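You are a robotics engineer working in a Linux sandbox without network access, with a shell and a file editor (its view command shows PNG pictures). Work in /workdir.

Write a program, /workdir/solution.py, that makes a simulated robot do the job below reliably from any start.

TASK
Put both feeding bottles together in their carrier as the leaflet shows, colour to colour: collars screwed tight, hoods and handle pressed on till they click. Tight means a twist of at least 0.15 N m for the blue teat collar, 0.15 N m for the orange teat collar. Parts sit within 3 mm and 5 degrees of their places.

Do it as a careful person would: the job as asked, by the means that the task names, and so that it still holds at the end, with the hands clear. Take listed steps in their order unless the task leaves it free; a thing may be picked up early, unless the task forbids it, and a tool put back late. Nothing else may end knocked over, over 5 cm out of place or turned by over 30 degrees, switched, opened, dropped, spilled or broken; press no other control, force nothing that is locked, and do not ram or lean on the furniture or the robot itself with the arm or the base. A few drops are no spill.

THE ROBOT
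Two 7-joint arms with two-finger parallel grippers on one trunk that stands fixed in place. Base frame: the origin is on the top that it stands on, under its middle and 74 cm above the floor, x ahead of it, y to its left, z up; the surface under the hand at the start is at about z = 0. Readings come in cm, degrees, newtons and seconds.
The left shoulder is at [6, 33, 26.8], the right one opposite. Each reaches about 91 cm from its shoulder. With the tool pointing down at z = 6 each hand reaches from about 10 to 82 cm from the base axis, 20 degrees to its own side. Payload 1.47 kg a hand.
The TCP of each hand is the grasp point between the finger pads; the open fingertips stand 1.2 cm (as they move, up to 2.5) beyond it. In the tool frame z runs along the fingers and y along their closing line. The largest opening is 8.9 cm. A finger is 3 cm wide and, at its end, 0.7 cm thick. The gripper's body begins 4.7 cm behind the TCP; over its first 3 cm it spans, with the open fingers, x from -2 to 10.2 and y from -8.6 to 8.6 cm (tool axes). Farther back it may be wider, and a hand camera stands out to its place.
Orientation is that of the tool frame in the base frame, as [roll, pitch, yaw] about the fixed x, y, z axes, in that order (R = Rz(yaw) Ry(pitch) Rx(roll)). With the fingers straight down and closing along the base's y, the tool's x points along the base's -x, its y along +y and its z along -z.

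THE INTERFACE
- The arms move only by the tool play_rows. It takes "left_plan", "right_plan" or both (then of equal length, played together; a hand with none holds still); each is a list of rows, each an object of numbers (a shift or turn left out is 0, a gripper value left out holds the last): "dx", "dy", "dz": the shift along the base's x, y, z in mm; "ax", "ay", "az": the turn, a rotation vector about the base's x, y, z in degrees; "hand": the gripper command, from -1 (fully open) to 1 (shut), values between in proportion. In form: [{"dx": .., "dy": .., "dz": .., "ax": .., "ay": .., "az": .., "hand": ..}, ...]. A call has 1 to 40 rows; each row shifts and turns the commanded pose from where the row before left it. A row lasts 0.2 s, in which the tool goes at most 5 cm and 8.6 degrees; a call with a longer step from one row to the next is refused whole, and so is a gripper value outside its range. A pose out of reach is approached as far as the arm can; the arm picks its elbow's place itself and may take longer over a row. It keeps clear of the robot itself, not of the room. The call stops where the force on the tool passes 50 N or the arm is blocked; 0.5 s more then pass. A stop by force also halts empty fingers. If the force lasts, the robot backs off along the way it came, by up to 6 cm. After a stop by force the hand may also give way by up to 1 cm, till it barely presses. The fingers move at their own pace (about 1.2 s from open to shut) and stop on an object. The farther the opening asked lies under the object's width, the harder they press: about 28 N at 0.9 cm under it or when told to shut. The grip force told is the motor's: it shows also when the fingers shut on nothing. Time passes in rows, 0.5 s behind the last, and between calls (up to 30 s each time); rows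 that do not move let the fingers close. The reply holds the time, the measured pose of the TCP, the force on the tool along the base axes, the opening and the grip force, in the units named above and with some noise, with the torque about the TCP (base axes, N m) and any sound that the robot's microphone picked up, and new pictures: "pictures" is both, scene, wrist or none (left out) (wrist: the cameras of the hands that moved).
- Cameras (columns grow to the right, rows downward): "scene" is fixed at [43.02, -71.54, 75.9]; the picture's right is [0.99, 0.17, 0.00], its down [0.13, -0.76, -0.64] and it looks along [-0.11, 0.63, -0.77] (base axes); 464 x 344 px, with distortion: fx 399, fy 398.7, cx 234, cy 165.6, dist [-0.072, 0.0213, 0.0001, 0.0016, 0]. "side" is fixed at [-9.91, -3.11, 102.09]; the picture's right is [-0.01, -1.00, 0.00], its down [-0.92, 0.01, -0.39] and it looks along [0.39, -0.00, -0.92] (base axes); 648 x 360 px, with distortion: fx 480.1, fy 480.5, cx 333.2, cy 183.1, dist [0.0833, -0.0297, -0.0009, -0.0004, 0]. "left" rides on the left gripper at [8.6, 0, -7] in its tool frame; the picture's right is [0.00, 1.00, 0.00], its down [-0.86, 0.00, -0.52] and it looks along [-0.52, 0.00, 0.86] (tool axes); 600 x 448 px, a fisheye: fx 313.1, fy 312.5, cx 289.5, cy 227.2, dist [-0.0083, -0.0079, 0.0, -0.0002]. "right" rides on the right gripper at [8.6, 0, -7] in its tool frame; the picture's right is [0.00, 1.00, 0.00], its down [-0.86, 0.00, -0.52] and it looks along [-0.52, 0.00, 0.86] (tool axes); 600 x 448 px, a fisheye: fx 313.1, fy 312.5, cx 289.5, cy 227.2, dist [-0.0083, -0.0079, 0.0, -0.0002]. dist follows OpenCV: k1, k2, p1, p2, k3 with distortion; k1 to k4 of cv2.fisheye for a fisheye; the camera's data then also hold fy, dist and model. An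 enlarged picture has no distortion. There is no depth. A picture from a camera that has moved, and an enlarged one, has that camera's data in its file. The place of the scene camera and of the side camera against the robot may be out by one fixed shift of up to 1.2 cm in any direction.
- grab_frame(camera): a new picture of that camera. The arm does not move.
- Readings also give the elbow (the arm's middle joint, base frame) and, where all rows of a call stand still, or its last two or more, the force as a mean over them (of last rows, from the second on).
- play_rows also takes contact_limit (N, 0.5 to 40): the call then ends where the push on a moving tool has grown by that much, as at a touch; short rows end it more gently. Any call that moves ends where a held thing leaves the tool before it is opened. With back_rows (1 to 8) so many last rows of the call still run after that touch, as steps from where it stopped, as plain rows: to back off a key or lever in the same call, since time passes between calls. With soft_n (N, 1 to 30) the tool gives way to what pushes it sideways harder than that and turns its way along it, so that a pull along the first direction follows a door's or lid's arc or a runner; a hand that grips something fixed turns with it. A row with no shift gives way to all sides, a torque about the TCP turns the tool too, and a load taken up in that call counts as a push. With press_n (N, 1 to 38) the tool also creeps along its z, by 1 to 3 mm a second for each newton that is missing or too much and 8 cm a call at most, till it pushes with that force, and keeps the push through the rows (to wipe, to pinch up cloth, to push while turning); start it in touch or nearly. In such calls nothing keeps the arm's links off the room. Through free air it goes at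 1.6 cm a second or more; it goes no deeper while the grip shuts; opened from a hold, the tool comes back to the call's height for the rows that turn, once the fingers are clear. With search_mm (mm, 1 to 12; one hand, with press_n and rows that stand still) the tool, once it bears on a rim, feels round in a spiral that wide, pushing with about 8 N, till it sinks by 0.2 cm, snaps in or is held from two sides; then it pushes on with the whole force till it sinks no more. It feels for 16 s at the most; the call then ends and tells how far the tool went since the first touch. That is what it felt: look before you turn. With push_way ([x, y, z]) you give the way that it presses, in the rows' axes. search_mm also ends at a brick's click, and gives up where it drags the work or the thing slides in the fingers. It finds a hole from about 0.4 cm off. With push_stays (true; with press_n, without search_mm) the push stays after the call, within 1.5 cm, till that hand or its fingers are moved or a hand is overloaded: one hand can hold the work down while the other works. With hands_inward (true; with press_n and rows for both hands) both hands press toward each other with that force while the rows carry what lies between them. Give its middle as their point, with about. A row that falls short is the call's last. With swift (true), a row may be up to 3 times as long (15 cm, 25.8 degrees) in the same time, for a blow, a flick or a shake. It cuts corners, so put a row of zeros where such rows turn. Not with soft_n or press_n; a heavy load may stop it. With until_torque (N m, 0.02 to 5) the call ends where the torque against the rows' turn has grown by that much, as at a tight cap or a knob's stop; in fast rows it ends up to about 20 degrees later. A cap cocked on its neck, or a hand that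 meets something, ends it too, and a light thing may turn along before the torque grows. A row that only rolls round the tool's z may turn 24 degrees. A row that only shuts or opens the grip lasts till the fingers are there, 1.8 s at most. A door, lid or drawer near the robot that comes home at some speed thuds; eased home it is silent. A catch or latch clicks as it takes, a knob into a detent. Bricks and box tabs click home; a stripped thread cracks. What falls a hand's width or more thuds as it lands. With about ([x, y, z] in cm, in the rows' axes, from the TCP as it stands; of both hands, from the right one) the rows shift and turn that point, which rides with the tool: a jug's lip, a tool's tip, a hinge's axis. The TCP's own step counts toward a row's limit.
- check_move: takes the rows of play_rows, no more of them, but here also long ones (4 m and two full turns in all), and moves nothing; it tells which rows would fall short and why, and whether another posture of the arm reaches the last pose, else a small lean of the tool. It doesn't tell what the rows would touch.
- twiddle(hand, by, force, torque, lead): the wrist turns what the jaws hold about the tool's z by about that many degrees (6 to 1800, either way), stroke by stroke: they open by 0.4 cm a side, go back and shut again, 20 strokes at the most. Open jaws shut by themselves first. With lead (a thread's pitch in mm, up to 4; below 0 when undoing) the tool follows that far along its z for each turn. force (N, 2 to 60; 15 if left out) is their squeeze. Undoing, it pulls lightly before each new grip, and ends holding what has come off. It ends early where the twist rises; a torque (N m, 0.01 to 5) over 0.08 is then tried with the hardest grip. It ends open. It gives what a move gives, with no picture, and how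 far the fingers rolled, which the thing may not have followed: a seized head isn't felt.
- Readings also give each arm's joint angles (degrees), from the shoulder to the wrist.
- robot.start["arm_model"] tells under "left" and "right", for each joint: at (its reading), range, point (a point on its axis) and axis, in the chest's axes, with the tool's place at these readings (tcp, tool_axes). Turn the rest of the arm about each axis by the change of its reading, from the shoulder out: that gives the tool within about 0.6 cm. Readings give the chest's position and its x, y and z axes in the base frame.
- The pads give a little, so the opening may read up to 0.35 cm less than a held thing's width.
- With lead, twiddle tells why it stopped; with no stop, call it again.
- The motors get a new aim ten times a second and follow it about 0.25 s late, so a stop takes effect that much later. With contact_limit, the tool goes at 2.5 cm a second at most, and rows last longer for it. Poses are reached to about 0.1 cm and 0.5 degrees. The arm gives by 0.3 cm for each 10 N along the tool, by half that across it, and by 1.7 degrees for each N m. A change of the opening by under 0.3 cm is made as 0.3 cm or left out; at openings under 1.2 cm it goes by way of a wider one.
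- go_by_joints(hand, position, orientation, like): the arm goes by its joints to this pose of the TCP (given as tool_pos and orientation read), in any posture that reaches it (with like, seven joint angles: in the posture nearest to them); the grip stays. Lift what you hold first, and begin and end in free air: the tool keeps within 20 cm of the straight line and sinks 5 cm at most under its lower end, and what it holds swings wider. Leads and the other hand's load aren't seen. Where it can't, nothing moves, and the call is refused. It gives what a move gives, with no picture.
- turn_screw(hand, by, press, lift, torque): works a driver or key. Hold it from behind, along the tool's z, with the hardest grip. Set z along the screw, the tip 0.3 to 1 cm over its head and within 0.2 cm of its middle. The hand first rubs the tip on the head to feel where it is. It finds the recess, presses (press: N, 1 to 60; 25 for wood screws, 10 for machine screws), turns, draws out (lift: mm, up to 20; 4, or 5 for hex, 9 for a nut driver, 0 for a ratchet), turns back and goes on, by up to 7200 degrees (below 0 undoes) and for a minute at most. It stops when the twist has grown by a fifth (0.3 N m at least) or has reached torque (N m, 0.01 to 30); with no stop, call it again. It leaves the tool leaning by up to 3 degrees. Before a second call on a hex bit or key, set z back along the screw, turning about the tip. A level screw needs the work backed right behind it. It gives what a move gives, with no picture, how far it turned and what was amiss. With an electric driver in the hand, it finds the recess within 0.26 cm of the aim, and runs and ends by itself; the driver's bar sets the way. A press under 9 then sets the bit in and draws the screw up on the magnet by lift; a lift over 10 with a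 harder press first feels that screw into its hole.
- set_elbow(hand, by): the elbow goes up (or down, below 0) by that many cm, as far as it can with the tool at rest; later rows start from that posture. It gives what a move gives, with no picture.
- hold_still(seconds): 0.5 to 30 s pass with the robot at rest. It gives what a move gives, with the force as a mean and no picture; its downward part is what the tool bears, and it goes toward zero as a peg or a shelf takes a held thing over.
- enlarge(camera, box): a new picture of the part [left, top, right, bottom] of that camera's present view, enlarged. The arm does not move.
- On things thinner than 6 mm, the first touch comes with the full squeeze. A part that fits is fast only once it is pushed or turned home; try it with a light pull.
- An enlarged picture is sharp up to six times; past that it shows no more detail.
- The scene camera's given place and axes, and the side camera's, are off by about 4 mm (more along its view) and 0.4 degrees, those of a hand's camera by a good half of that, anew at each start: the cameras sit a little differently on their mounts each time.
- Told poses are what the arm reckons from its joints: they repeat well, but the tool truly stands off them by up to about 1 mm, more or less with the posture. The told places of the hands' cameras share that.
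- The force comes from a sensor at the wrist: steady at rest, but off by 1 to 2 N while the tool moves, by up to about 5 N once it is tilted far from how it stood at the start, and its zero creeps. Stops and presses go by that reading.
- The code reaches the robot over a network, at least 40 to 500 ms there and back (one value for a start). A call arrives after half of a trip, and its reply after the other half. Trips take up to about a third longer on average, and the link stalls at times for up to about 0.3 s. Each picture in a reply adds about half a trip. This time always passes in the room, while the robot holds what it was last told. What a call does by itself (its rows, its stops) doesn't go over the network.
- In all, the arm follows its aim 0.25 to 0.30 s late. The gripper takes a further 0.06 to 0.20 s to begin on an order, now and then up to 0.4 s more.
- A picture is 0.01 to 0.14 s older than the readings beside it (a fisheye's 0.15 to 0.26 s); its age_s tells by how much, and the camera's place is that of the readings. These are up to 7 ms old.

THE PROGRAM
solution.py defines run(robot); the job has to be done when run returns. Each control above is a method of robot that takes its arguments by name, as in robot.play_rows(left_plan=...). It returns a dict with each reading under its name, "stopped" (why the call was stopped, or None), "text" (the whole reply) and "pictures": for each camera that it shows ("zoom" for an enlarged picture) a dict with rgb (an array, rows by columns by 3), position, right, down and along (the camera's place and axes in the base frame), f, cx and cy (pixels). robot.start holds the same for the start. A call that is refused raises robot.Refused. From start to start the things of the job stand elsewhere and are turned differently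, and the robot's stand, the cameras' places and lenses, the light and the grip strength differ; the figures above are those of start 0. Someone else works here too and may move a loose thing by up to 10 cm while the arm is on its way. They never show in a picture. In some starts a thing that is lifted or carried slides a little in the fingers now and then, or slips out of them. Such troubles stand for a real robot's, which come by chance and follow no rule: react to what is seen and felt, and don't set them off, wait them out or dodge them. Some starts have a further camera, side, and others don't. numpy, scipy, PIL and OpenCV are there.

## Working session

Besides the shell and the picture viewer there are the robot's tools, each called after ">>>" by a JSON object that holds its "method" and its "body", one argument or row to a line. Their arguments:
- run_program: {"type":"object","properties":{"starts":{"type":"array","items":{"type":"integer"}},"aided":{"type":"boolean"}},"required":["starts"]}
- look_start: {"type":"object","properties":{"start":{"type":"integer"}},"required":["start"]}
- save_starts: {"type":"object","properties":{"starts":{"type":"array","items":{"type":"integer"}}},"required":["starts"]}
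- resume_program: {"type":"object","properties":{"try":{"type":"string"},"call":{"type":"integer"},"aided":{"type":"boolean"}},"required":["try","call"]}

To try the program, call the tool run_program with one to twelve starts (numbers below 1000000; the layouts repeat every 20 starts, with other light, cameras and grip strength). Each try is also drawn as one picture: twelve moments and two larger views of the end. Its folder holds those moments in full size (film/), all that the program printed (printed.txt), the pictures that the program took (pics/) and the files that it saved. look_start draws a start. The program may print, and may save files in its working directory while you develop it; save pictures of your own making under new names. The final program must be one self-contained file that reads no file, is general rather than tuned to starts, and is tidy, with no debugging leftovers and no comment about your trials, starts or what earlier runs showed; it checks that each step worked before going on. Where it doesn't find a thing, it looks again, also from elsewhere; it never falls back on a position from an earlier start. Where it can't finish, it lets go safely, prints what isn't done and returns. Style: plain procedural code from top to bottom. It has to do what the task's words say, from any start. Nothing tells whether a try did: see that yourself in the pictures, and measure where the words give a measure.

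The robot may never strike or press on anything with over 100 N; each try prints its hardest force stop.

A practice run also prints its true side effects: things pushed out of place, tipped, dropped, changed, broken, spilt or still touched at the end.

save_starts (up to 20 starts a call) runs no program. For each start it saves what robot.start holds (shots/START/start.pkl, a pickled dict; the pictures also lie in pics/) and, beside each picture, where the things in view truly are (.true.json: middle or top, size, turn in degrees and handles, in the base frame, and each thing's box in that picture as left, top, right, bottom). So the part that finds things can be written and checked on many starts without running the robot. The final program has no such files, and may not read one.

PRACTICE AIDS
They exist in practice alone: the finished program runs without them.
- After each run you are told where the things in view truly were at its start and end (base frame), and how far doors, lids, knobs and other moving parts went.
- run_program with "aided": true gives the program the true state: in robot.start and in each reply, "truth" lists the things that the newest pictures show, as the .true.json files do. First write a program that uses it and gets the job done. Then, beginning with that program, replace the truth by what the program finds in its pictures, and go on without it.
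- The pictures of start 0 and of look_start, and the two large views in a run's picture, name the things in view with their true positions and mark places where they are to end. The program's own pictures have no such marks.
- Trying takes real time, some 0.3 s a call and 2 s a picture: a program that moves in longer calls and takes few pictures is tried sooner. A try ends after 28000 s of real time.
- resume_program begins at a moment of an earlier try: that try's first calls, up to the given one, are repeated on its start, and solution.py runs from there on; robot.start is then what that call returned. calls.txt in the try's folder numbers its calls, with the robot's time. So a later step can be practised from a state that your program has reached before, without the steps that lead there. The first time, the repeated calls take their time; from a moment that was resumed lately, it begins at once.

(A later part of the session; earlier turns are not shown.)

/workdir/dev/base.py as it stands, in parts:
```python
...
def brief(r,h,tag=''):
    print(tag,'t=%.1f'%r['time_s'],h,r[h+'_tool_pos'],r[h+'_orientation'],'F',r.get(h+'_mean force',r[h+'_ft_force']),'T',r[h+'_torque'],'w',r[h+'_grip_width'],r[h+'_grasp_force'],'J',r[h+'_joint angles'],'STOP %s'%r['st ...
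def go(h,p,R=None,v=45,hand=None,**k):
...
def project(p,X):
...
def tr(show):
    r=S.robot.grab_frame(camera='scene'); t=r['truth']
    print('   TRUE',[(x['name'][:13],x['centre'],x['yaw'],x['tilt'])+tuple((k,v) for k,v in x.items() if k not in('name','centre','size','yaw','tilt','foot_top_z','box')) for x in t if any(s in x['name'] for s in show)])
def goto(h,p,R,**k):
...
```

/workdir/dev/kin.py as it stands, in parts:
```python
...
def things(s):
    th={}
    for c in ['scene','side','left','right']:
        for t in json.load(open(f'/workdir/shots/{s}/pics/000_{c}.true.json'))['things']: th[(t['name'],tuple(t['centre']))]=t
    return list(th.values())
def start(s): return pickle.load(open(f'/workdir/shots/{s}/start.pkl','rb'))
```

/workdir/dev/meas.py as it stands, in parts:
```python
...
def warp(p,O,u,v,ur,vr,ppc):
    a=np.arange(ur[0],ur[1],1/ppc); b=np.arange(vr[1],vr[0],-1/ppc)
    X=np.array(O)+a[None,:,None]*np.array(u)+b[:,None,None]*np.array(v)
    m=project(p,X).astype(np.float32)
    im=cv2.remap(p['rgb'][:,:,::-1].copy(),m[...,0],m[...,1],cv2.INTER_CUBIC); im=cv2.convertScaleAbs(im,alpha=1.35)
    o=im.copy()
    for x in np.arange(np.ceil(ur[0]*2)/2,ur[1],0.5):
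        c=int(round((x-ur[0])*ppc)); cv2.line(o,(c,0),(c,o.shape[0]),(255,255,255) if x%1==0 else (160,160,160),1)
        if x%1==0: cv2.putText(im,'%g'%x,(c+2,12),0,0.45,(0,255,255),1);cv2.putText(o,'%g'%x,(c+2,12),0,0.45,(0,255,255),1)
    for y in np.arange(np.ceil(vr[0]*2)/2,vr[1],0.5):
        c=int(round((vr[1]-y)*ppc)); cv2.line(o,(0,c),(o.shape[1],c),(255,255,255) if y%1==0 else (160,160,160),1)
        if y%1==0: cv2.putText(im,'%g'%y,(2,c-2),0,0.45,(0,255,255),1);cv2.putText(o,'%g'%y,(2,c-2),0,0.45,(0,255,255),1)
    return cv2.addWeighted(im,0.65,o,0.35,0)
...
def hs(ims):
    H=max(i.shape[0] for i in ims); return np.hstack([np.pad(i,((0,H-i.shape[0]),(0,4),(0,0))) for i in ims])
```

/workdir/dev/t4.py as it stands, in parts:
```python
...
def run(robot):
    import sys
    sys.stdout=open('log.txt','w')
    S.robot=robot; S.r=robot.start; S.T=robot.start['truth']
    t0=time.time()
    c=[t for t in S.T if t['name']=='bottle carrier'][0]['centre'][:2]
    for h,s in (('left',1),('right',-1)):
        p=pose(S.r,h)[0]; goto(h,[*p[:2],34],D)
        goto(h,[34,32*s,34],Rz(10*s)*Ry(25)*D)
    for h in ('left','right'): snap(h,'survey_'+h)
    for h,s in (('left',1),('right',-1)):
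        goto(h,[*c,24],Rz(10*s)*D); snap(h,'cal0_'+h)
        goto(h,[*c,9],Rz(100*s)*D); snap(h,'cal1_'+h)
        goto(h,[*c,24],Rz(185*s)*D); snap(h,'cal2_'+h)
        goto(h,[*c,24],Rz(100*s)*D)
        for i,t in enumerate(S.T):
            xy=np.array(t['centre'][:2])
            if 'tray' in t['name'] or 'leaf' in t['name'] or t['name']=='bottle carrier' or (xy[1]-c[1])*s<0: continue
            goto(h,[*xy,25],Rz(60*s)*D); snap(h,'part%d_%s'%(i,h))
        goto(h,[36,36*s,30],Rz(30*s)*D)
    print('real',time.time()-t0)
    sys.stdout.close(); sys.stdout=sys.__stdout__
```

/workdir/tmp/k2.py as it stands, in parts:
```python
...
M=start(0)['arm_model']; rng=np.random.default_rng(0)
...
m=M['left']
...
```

```bash
cd /workdir; cat runs/009*/log.txt | sed -e 's/ F .* J / J /' | cut -c1-420
```

```text
go t=1.7 right [35.05, -15.05, 25.04] [-180.0, 0.0, 180.0] J [77.3, -34.0, -38.0, 137.2, -21.2, 72.0, -128.8]  
gj t=4.1 left [35.03, 9.98, 31.97] [-180.0, -59.0, -90.0] J [7.6, -34.7, 0.3, 149.2, 63.9, 71.3, -108.0]  
REFUSED it found no way there; nothing moved
gj t=8.7 left [35.02, 15.95, 27.0] [179.7, 59.0, 89.8] J [1.9, -31.4, -6.1, 153.5, 58.7, 75.0, 61.0]  
grip t=11.1 right [35.07, -15.05, 25.04] [-180.0, 0.0, 180.0] J [77.3, -34.0, -38.0, 137.2, -21.2, 72.0, -128.9]  
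go t=15.1 right [34.87, -14.99, 24.96] [-179.9, 0.0, 89.8] J [58.8, -28.5, -23.0, 138.0, -11.5, 69.1, -47.3]  
grip t=17.6 right [34.87, -14.99, 24.97] [-179.9, 0.0, 89.8] J [58.8, -28.5, -23.0, 138.0, -11.5, 69.1, -47.4]  
grip t=20.6 right [34.89, -14.97, 25.03] [-179.9, 0.0, 89.8] J [58.7, -28.5, -23.0, 137.9, -11.4, 69.2, -47.4]  
go t=1.8 left [30.0, 44.98, 32.03] [-180.0, -0.1, -150.0] J [47.4, -66.1, -38.8, 133.3, -36.1, 104.0, -130.6]  
go t=4.2 right [30.03, -25.05, 27.99] [-180.0, 0.0, 149.9] J [28.5, -46.3, -7.3, 145.8, -5.4, 80.3, -125.6]  
25 every row is in reach
22 right hand would fall short: row 2 (row 2: joint 2, 4 at its end (1 is at the shoulder); short by 3.6 cm and 0.0 degrees; another posture of the arm reaches the last pose)
19.8 right hand would fall short: row 2 (row 2: joint 2, 4 at its end (1 is at the shoulder); short by 7.1 cm and 0.0 degrees; another posture of the arm reaches the last pose)
REFUSED it found no way there; nothing moved
go t=6.6 right [20.08, -31.04, 12.48] [179.9, -0.1, 121.0] J [36.3, -91.3, -33.9, 181.1, -33.8, 90.3, -84.1]  {'right hand out of reach, approached as far as the arm can': "row 5 (row 5: the arm would meet the robot's body; short by 0.6 cm and 1.0 degrees)"}
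go t=7.4 right [20.08, -31.07, 12.09] [-180.0, 0.0, 121.1] J [40.7, -94.4, -39.0, 181.0, -39.0, 93.5, -79.8]  {'right hand out of reach, approached as far as the arm can': "row 1 (row 1: the arm would meet the robot's body; short by 2.8 cm and 0.0 degrees)"}
go t=8.4 right [19.98, -31.13, 16.38] [180.0, 0.1, 120.6] J [46.5, -92.4, -30.8, 174.2, -31.2, 97.3, -77.1]  {'right hand out of reach, approached as far as the arm can': "row 2 (row 2: the arm would meet the robot's body; short by 4.3 cm and 0.0 degrees)"}
gj t=10.3 right [30.03, -15.0, 25.07] [-179.8, 0.2, 120.0] J [40.2, -34.8, -2.6, 144.2, -1.8, 70.8, -81.4]  
REFUSED it found no way there; nothing moved
go t=12.2 right [27.95, 0.03, 24.92] [179.8, -0.1, 119.8] J [46.0, -15.2, 9.6, 129.0, 2.7, 65.7, -65.7]  
gj t=14.7 right [28.01, 0.01, 24.96] [-180.0, 0.0, 30.0] J [34.5, -15.8, 19.9, 128.7, 5.8, 66.3, 21.3]  
[1, 0, 0]
play t=16.1 right [28.1, 0.03, 24.98] [-180.0, 0.0, 30.1] J [34.4, -15.6, 19.9, 128.6, 5.8, 66.3, 21.2]  
[1, 0, 0]
play t=17.5 right [28.23, -0.02, 24.97] [-180.0, 0.0, 30.1] J [34.3, -15.6, 19.8, 128.5, 5.7, 66.3, 21.1]  
[-1, 0, 0]
play t=18.9 right [28.11, 0.02, 24.96] [-180.0, 0.0, 30.1] J [34.4, -15.6, 19.9, 128.6, 5.8, 66.3, 21.2]  
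[-0.5, 0, 0]
play t=20.4 right [28.11, 0.03, 24.96] [-180.0, 0.0, 30.1] J [34.4, -15.6, 19.9, 128.6, 5.8, 66.3, 21.2]  
[0, 0.5, 0]
play t=21.8 right [28.11, 0.03, 24.96] [-180.0, 0.0, 30.1] J [34.4, -15.6, 19.9, 128.6, 5.8, 66.3, 21.2]  
[0, 0.5, 0]
play t=23.2 right [28.05, 0.12, 24.96] [-180.0, 0.0, 30.1] J [34.5, -15.5, 20.0, 128.5, 5.8, 66.2, 21.4]  
[0, -1, 0]
play t=24.6 right [28.09, 0.02, 24.95] [-180.0, 0.0, 30.1] J [34.4, -15.6, 19.9, 128.6, 5.8, 66.2, 21.2]  
[0, 0, -1]
play t=26.0 right [28.09, 0.02, 24.95] [-180.0, 0.0, 30.1] J [34.4, -15.6, 19.9, 128.6, 5.8, 66.2, 21.2]  
[0, 0, -20]
play t=27.4 right [28.07, -0.0, 22.92] [-180.0, 0.0, 30.1] J [34.4, -14.7, 20.3, 131.2, 5.7, 62.8, 21.4]  
[0, 0, -20]
play t=28.8 right [28.04, -0.04, 20.9] [-180.0, 0.0, 30.1] J [34.4, -13.6, 20.7, 133.6, 5.6, 59.3, 21.6]  
[0, 0, 1]
play t=30.2 right [28.05, -0.01, 20.98] [-180.0, 0.0, 30.1] J [34.4, -13.7, 20.7, 133.5, 5.6, 59.4, 21.6]  
[0, 0, 0]
play t=31.6 right [28.05, -0.01, 20.98] [-180.0, 0.0, 30.1] J [34.4, -13.7, 20.6, 133.5, 5.6, 59.4, 21.6]  
```

```bash
cd /workdir; cat > tmp/m1.py <<'E'
import sys; sys.path.insert(0,'/workdir/dev')
from meas import *
o=[]
for i,ur in ((1,(-7,13)),(2,(-9,9)),(4,(-9,9))):
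    p=pickle.load(open(f'runs/009_start0/g{i}.pkl','rb')); O,R=p['tool']; M=R.as_matrix(); print(p['position'],p['along'])
    p['rgb']=(255*(p['rgb']/255.)**0.6*0.74).astype(np.uint8)
    o.append(warp(p,O,M[:,0] if i<2 else M[:,1],-M[:,2],ur,(-4,26),33))
cv2.imwrite('tmp/m.png',hs(o))
E
sed -i 's/if x%1==0 else (160,160,160),1)/,1) if x%(1 if ppc>45 else 2)==0 else None/; s/if y%1==0 else (160,160,160),1)/,1) if y%(1 if ppc>45 else 2)==0 else None/' dev/meas.py; python3 tmp/m1.py
```

```text
[35.06 26.42 23.22] [-5.0e-04 -1.0e+00  2.1e-03]
[35.06 26.42 23.22] [-4.e-04 -1.e+00  2.e-03]
[35.06 26.42 23.22] [-5.0e-04 -1.0e+00  2.1e-03]
```

View /workdir/tmp/m.png

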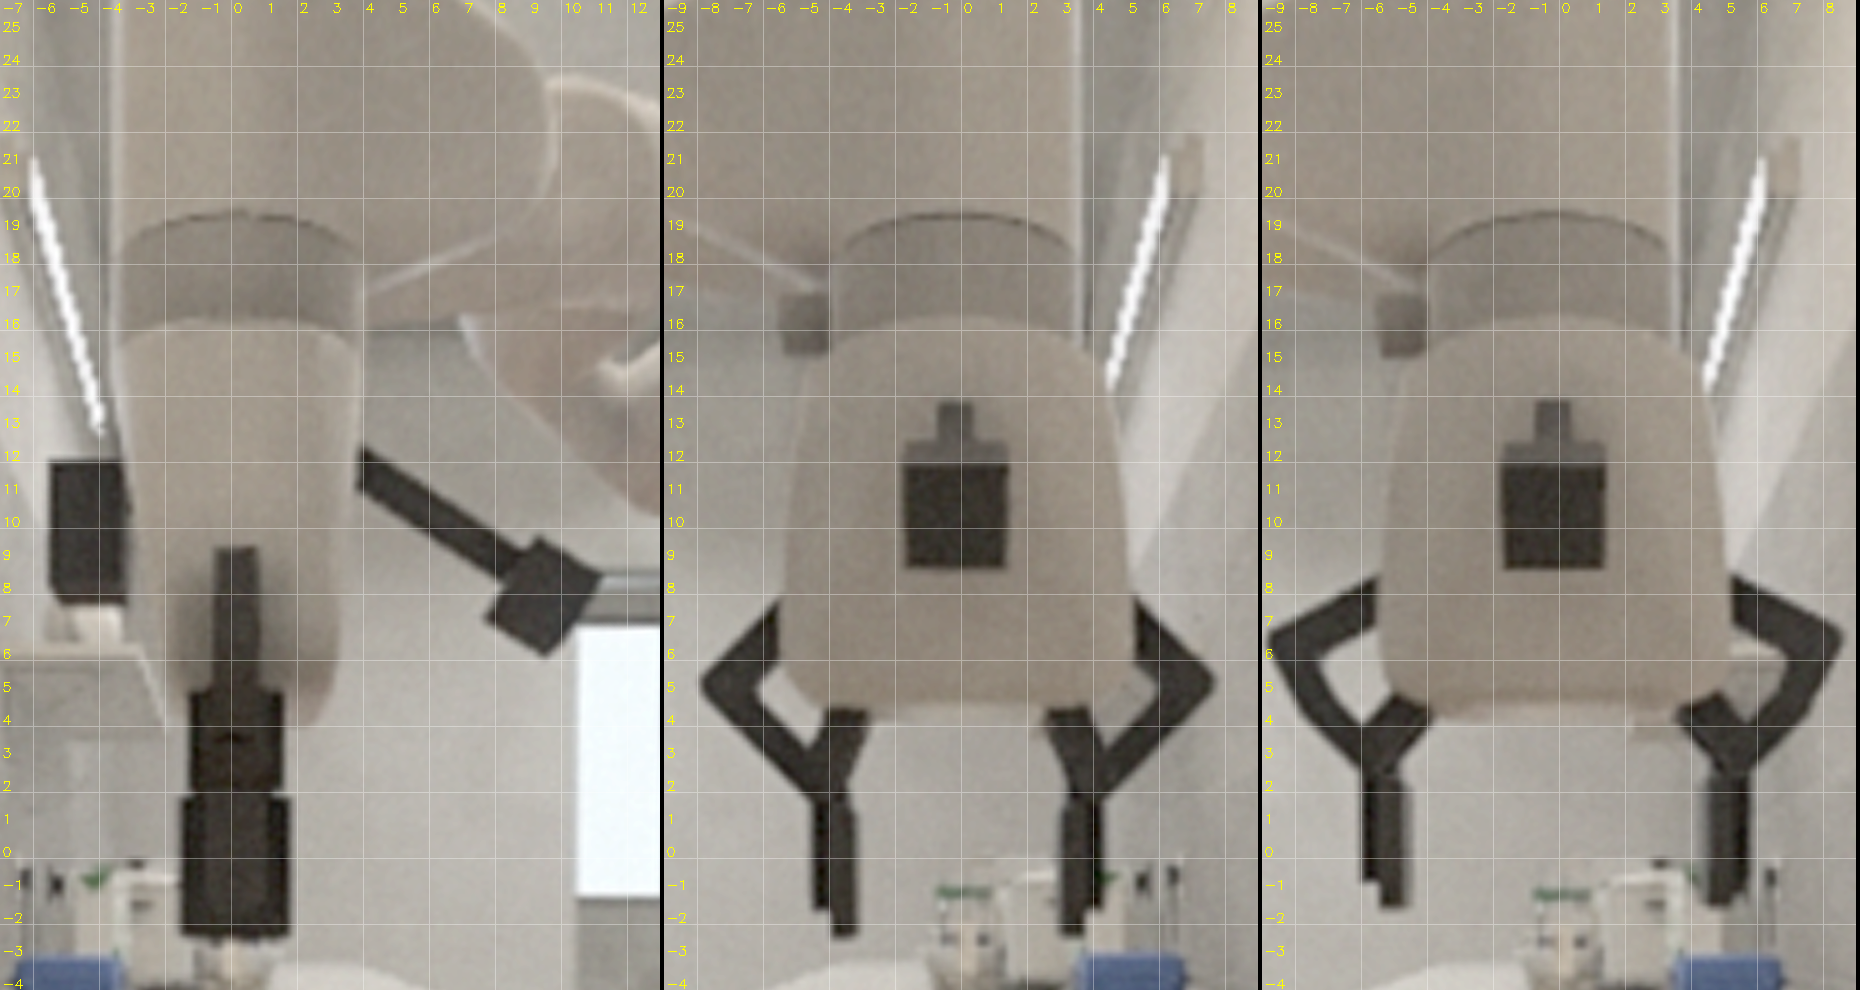

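>>> {"method": "save_starts", "body": {
  "starts": [20,21,22,23,24,25,26,27,28,29,30,31,32,33,34,35,36,37,38,39]
}}

```text
shots/20: start.pkl, pics/000_scene.true.json, pics/000_right.true.json, pics/000_left.true.json, pics/000_side.true.json
shots/21: start.pkl, pics/000_scene.true.json, pics/000_right.true.json, pics/000_left.true.json, pics/000_side.true.json
shots/22: start.pkl, pics/000_scene.true.json, pics/000_right.true.json, pics/000_left.true.json, pics/000_side.true.json
shots/23: start.pkl, pics/000_scene.true.json, pics/000_right.true.json, pics/000_left.true.json, pics/000_side.true.json
shots/24: start.pkl, pics/000_scene.true.json, pics/000_right.true.json, pics/000_left.true.json, pics/000_side.true.json
shots/25: start.pkl, pics/000_scene.true.json, pics/000_right.true.json, pics/000_left.true.json, pics/000_side.true.json
shots/26: start.pkl, pics/000_scene.true.json, pics/000_right.true.json, pics/000_left.true.json, pics/000_side.true.json
shots/27: start.pkl, pics/000_scene.true.json, pics/000_right.true.json, pics/000_left.true.json, pics/000_side.true.json
shots/28: start.pkl, pics/000_scene.true.json, pics/000_right.true.json, pics/000_left.true.json, pics/000_side.true.json
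shots/29: start.pkl, pics/000_scene.true.json, pics/000_right.true.json, pics/000_left.true.json, pics/000_side.true.json
shots/30: start.pkl, pics/000_scene.true.json, pics/000_right.true.json, pics/000_left.true.json, pics/000_side.true.json
shots/31: start.pkl, pics/000_scene.true.json, pics/000_right.true.json, pics/000_left.true.json, pics/000_side.true.json
shots/32: start.pkl, pics/000_scene.true.json, pics/000_right.true.json, pics/000_left.true.json, pics/000_side.true.json
shots/33: start.pkl, pics/000_scene.true.json, pics/000_right.true.json, pics/000_left.true.json, pics/000_side.true.json
shots/34: start.pkl, pics/000_scene.true.json, pics/000_right.true.json, pics/000_left.true.json, pics/000_side.true.json
shots/35: start.pkl, pics/000_scene.true.json, pics/000_right.true.json, pics/000_left.true.json, pics/000_side.true.json
shots/36: start.pkl, pics/000_scene.true.json, pics/000_right.true.json, pics/000_left.true.json, pics/000_side.true.json
shots/37: start.pkl, pics/000_scene.true.json, pics/000_right.true.json, pics/000_left.true.json, pics/000_side.true.json
shots/38: start.pkl, pics/000_scene.true.json, pics/000_right.true.json, pics/000_left.true.json, pics/000_side.true.json
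shots/39: start.pkl, pics/000_scene.true.json, pics/000_right.true.json, pics/000_left.true.json, pics/000_side.true.json
```

```bash
cd /workdir; cat > tmp/c1.py <<'E'
import sys; sys.path.insert(0,'/workdir/dev')
from kin import *
ims=[]
for s in range(40):
    st=start(s); im=st['pictures']['left' if s%2 else 'right']['rgb'][:,:,::-1]
    im=cv2.resize(im,(240,180),interpolation=cv2.INTER_AREA); cv2.putText(im,str(s),(3,14),0,0.5,(0,255,255),1); ims.append(im)
    p=st['pictures']['left']; q=st['pictures']['right']
    if s%4==0: print(s,list(st['pictures']),p['f'],p['cx'],p['cy'],p['dist'],p['rgb'].shape,p['rgb'][432:446,240:340].mean((0,1)).round(),q['rgb'][432:446,240:340].mean((0,1)).round())
cv2.imwrite('tmp/m.png',np.vstack([np.hstack(ims[i*8:i*8+8]) for i in range(5)]))
E
python3 tmp/c1.py
```

```text
0 ['scene', 'right', 'left', 'side'] 313.1 289.5 227.2 [-0.0083 -0.0079  0.     -0.0002] (448, 600, 3) [104.  92.  78.] [109. 100.  90.]
4 ['scene', 'right', 'left', 'side'] 313.1 289.5 227.2 [-0.0083 -0.0079  0.     -0.0002] (448, 600, 3) [128. 110.  94.] [105.  93.  79.]
8 ['scene', 'right', 'left', 'side'] 313.1 289.5 227.2 [-0.0083 -0.0079  0.     -0.0002] (448, 600, 3) [110.  93.  76.] [121. 104.  89.]
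12 ['scene', 'right', 'left', 'side'] 313.1 289.5 227.2 [-0.0083 -0.0079  0.     -0.0002] (448, 600, 3) [105.  95.  76.] [130. 116.  95.]
16 ['scene', 'right', 'left', 'side'] 313.1 289.5 227.2 [-0.0083 -0.0079  0.     -0.0002] (448, 600, 3) [135. 120. 107.] [117. 110. 100.]
20 ['scene', 'right', 'left', 'side'] 313.1 289.5 227.2 [-0.0083 -0.0079  0.     -0.0002] (448, 600, 3) [120. 103.  87.] [139. 122. 108.]
24 ['scene', 'right', 'left', 'side'] 313.1 289.5 227.2 [-0.0083 -0.0079  0.     -0.0002] (448, 600, 3) [117. 105.  95.] [119. 110. 101.]
28 ['scene', 'right', 'left', 'side'] 313.1 289.5 227.2 [-0.0083 -0.0079  0.     -0.0002] (448, 600, 3) [101.  86.  75.] [147. 135. 123.]
32 ['scene', 'right', 'left', 'side'] 313.1 289.5 227.2 [-0.0083 -0.0079  0.     -0.0002] (448, 600, 3) [118. 104.  93.] [146. 128. 117.]
36 ['scene', 'right', 'left', 'side'] 313.1 289.5 227.2 [-0.0083 -0.0079  0.     -0.0002] (448, 600, 3) [135. 106.  87.] [190. 176. 162.]
```

View /workdir/tmp/m.png

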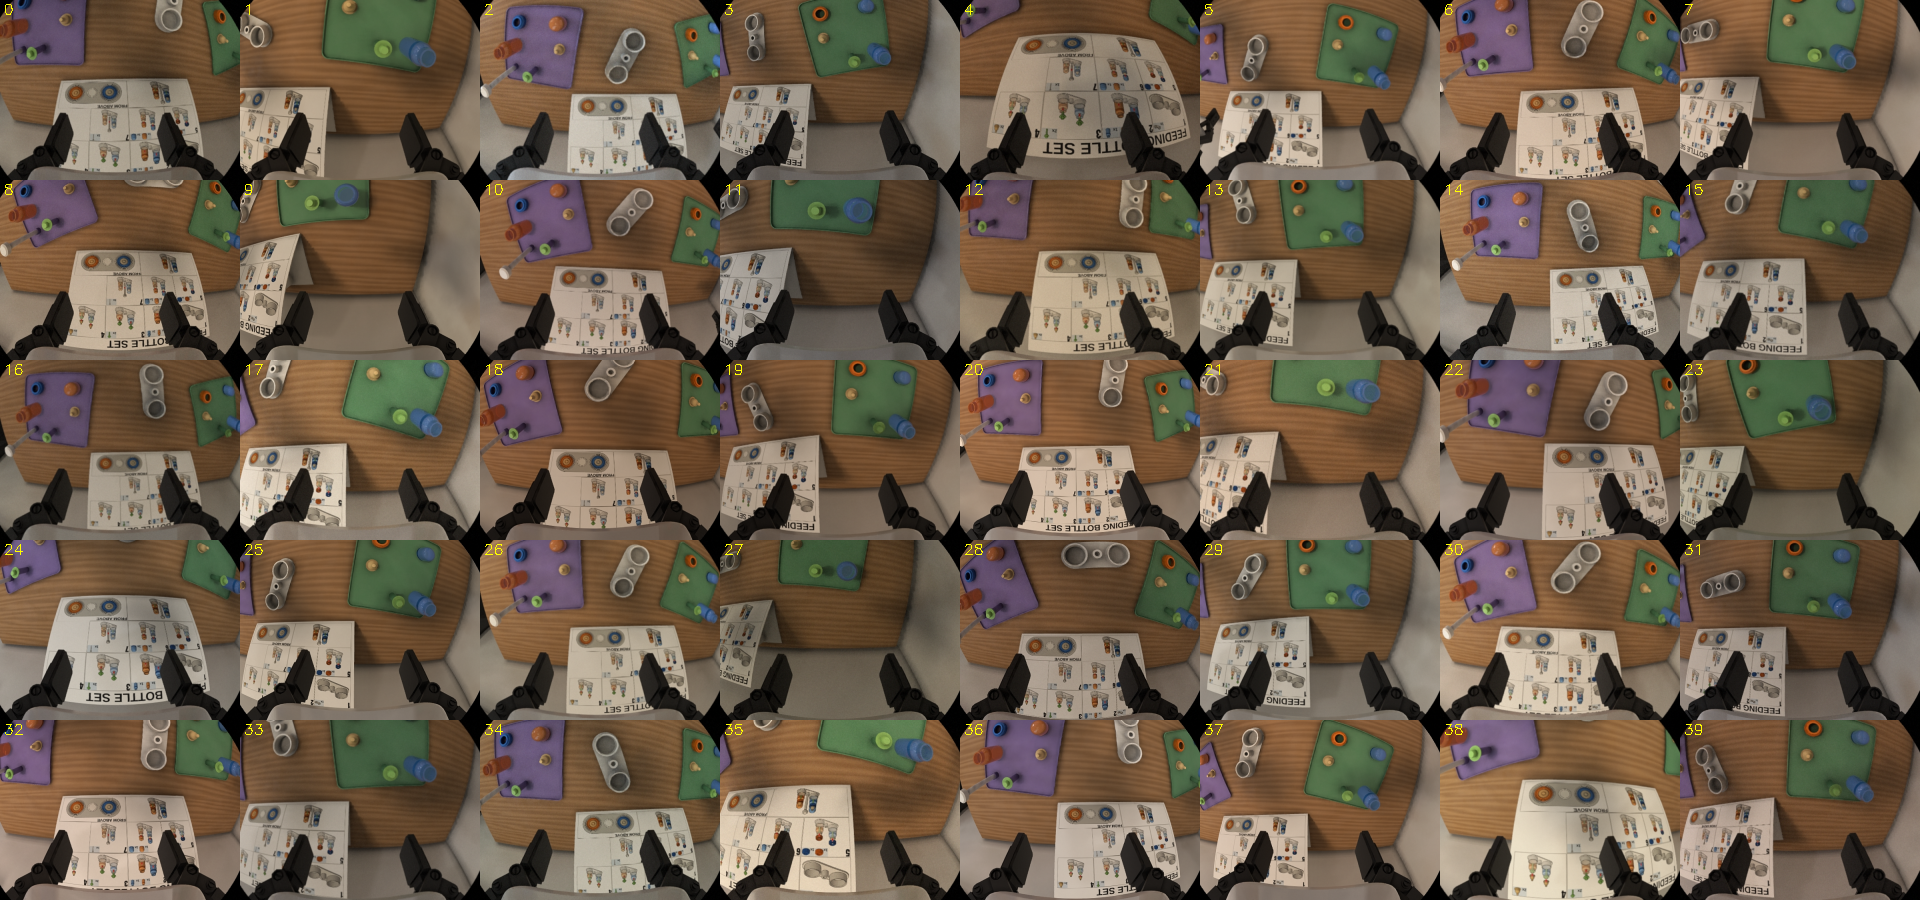

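```bash
cd /workdir; cat > tmp/c2.py <<'E'
import sys,glob; sys.path.insert(0,'/workdir/dev')
from kin import *
data=[]
for s in range(40):
    st=start(s)
    for h in ('left','right'): data.append((st['pictures'][h],things(s)))
for f in glob.glob('runs/008*/*.pkl'):
    p=pickle.load(open(f,'rb'))
    if 'start7' not in f: data.append((p,p['truth']))
S_={'feeding bottle':[(1.5,3),(1.5,5),(1.5,7.6),(1,9)],'vent tube':[(1.2,6.4),(0.3,7.6)],'teat':[(1.2,0.3),(0.7,1.5),(0.2,3)],'teat collar':[(2.05,1.7),(1.7,2.4)],'bottle hood':[(1.4,1),(1.4,2.5),(1,4)],'carrier handle':[(0.2,6),(0.2,12),(1,17.3)]}
pts={}; W=[]
for p,T in data:
    im=cv2.GaussianBlur(p['rgb'].astype(np.float32),(0,0),1.0)+4
    L=np.dstack([np.log(im[...,0]/im[...,1]),np.log(im[...,2]/im[...,1]),np.log(im[...,1])])
    m=(L[...,0]>0.2)&(L[...,0]<0.65)&(L[...,1]<-0.2)&(L[...,1]>-0.8)&(im[...,0]>45)&(L[...,0]-L[...,1]>0.6)
    w=np.median(L[m],0); W.append(np.r_[w,m.mean()]); L-=w
    def add(n,X):
        u=project(p,np.array(X)).round().astype(int); u=u[(u[:,0]>30)&(u[:,0]<560)&(u[:,1]>2)&(u[:,1]<270)]
        pts.setdefault(n,[]).extend(L[u[:,1],u[:,0]])
    a=np.arange(8)*np.pi/4
    for t in T:
        n=t['name']; c=t['centre']; k=n.replace('blue ','').replace('orange ','')
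        if k in S_: add(n,[[c[0]+r*np.cos(b),c[1]+r*np.sin(b),t['foot_top_z'][0]+z] for r,z in S_[k] for b in a])
        elif n=='bottle carrier': y=np.radians(t['yaw']); add(n,[[c[0]+d*np.cos(y)+2*np.cos(b),c[1]+d*np.sin(y)+2*np.sin(b),2] for d in(-5.5,0,5.5) for b in a])
        elif 'tray' in n: add(n,[[c[0]+2*np.cos(b),c[1]+2*np.sin(b),0.4] for b in a])
    pts.setdefault('wood',[]).extend(L[m][::3000])
W=np.array(W); print(np.percentile(W,[0,5,50,95,100],axis=0).round(2))
im=np.zeros((800,900,3),np.uint8); C=[(255,255,255),(255,100,0),(0,255,0),(0,255,255),(0,100,255),(255,200,0),(255,0,100),(0,0,255),(120,120,255),(180,180,180),(0,120,0),(200,0,200),(40,80,120)]
for (n,v),c in zip(pts.items(),C):
    v=np.array(v); print('%-24s'%n,len(v),*[np.percentile(v[:,i],[5,25,50,75,95]).round(2) for i in range(3)])
    for x in v[::max(1,len(v)//900)]: cv2.circle(im,(int(550+x[0]*280),int(520-x[1]*280)),1,c,-1)
    m=np.median(v,0); cv2.putText(im,n,(int(560+m[0]*280),int(520-m[1]*280)),0,0.45,c,1)
cv2.imwrite('tmp/m.png',im)
E
python3 tmp/c2.py
```

```text
[[ 0.27 -0.56  4.15  0.22]
 [ 0.28 -0.49  4.21  0.29]
 [ 0.34 -0.43  4.43  0.35]
 [ 0.38 -0.38  4.73  0.46]
 [ 0.46 -0.37  4.8   0.62]]
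bottle carrier           2136 [-0.27 -0.25 -0.24 -0.23 -0.21] [0.26 0.28 0.3  0.31 0.34] [-0.51 -0.15  0.11  0.33  0.61]
blue feeding bottle      1612 [-0.92 -0.7  -0.66 -0.61 -0.56] [0.56 0.68 0.74 0.77 0.83] [-0.13  0.02  0.09  0.18  0.31]
vent tube                1771 [-0.58 -0.56 -0.54 -0.53 -0.49] [-0.28 -0.23 -0.2  -0.15 -0.04] [0.18 0.42 0.55 0.67 0.76]
teat                     4085 [-0.16 -0.13 -0.12 -0.08 -0.05] [-0.07 -0.03 -0.    0.02  0.07] [-0.11  0.13  0.29  0.45  0.62]
orange feeding bottle    1258 [0.14 0.25 0.33 0.38 0.43] [-0.22 -0.1  -0.01  0.08  0.42] [-0.57 -0.47 -0.39 -0.22 -0.01]
blue teat collar         804 [-0.96 -0.87 -0.8  -0.69 -0.37] [0.79 0.86 0.89 0.92 0.99] [-0.84 -0.44 -0.21 -0.03  0.1 ]
blue bottle hood         959 [-0.69 -0.62 -0.59 -0.56 -0.53] [0.64 0.68 0.71 0.73 0.76] [-0.03  0.09  0.15  0.21  0.32]
orange teat collar       1195 [-0.23  0.23  0.33  0.38  0.44] [-1.03 -0.67 -0.5  -0.34 -0.08] [-0.61 -0.23 -0.09  0.04  0.15]
orange bottle hood       1251 [0.1  0.18 0.2  0.22 0.26] [-0.19 -0.13 -0.1   0.    0.21] [-0.47 -0.26 -0.04  0.07  0.24]
carrier handle           562 [-0.28 -0.21 -0.2  -0.19 -0.17] [0.28 0.31 0.34 0.36 0.39] [-0.05  0.07  0.11  0.23  0.73]
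green drying tray        695 [-0.65 -0.64 -0.63 -0.61 -0.59] [0.03 0.04 0.05 0.06 0.08] [0.09 0.2  0.25 0.32 0.36]
purple drying tray       510 [-0.13 -0.12 -0.12 -0.11 -0.1 ] [0.65 0.69 0.7  0.71 0.73] [-0.25 -0.07  0.04  0.09  0.17]
wood                     4552 [-0.04 -0.01 -0.    0.01  0.03] [-0.06 -0.02  0.    0.02  0.07] [-0.39 -0.12 -0.    0.09  0.22]
```

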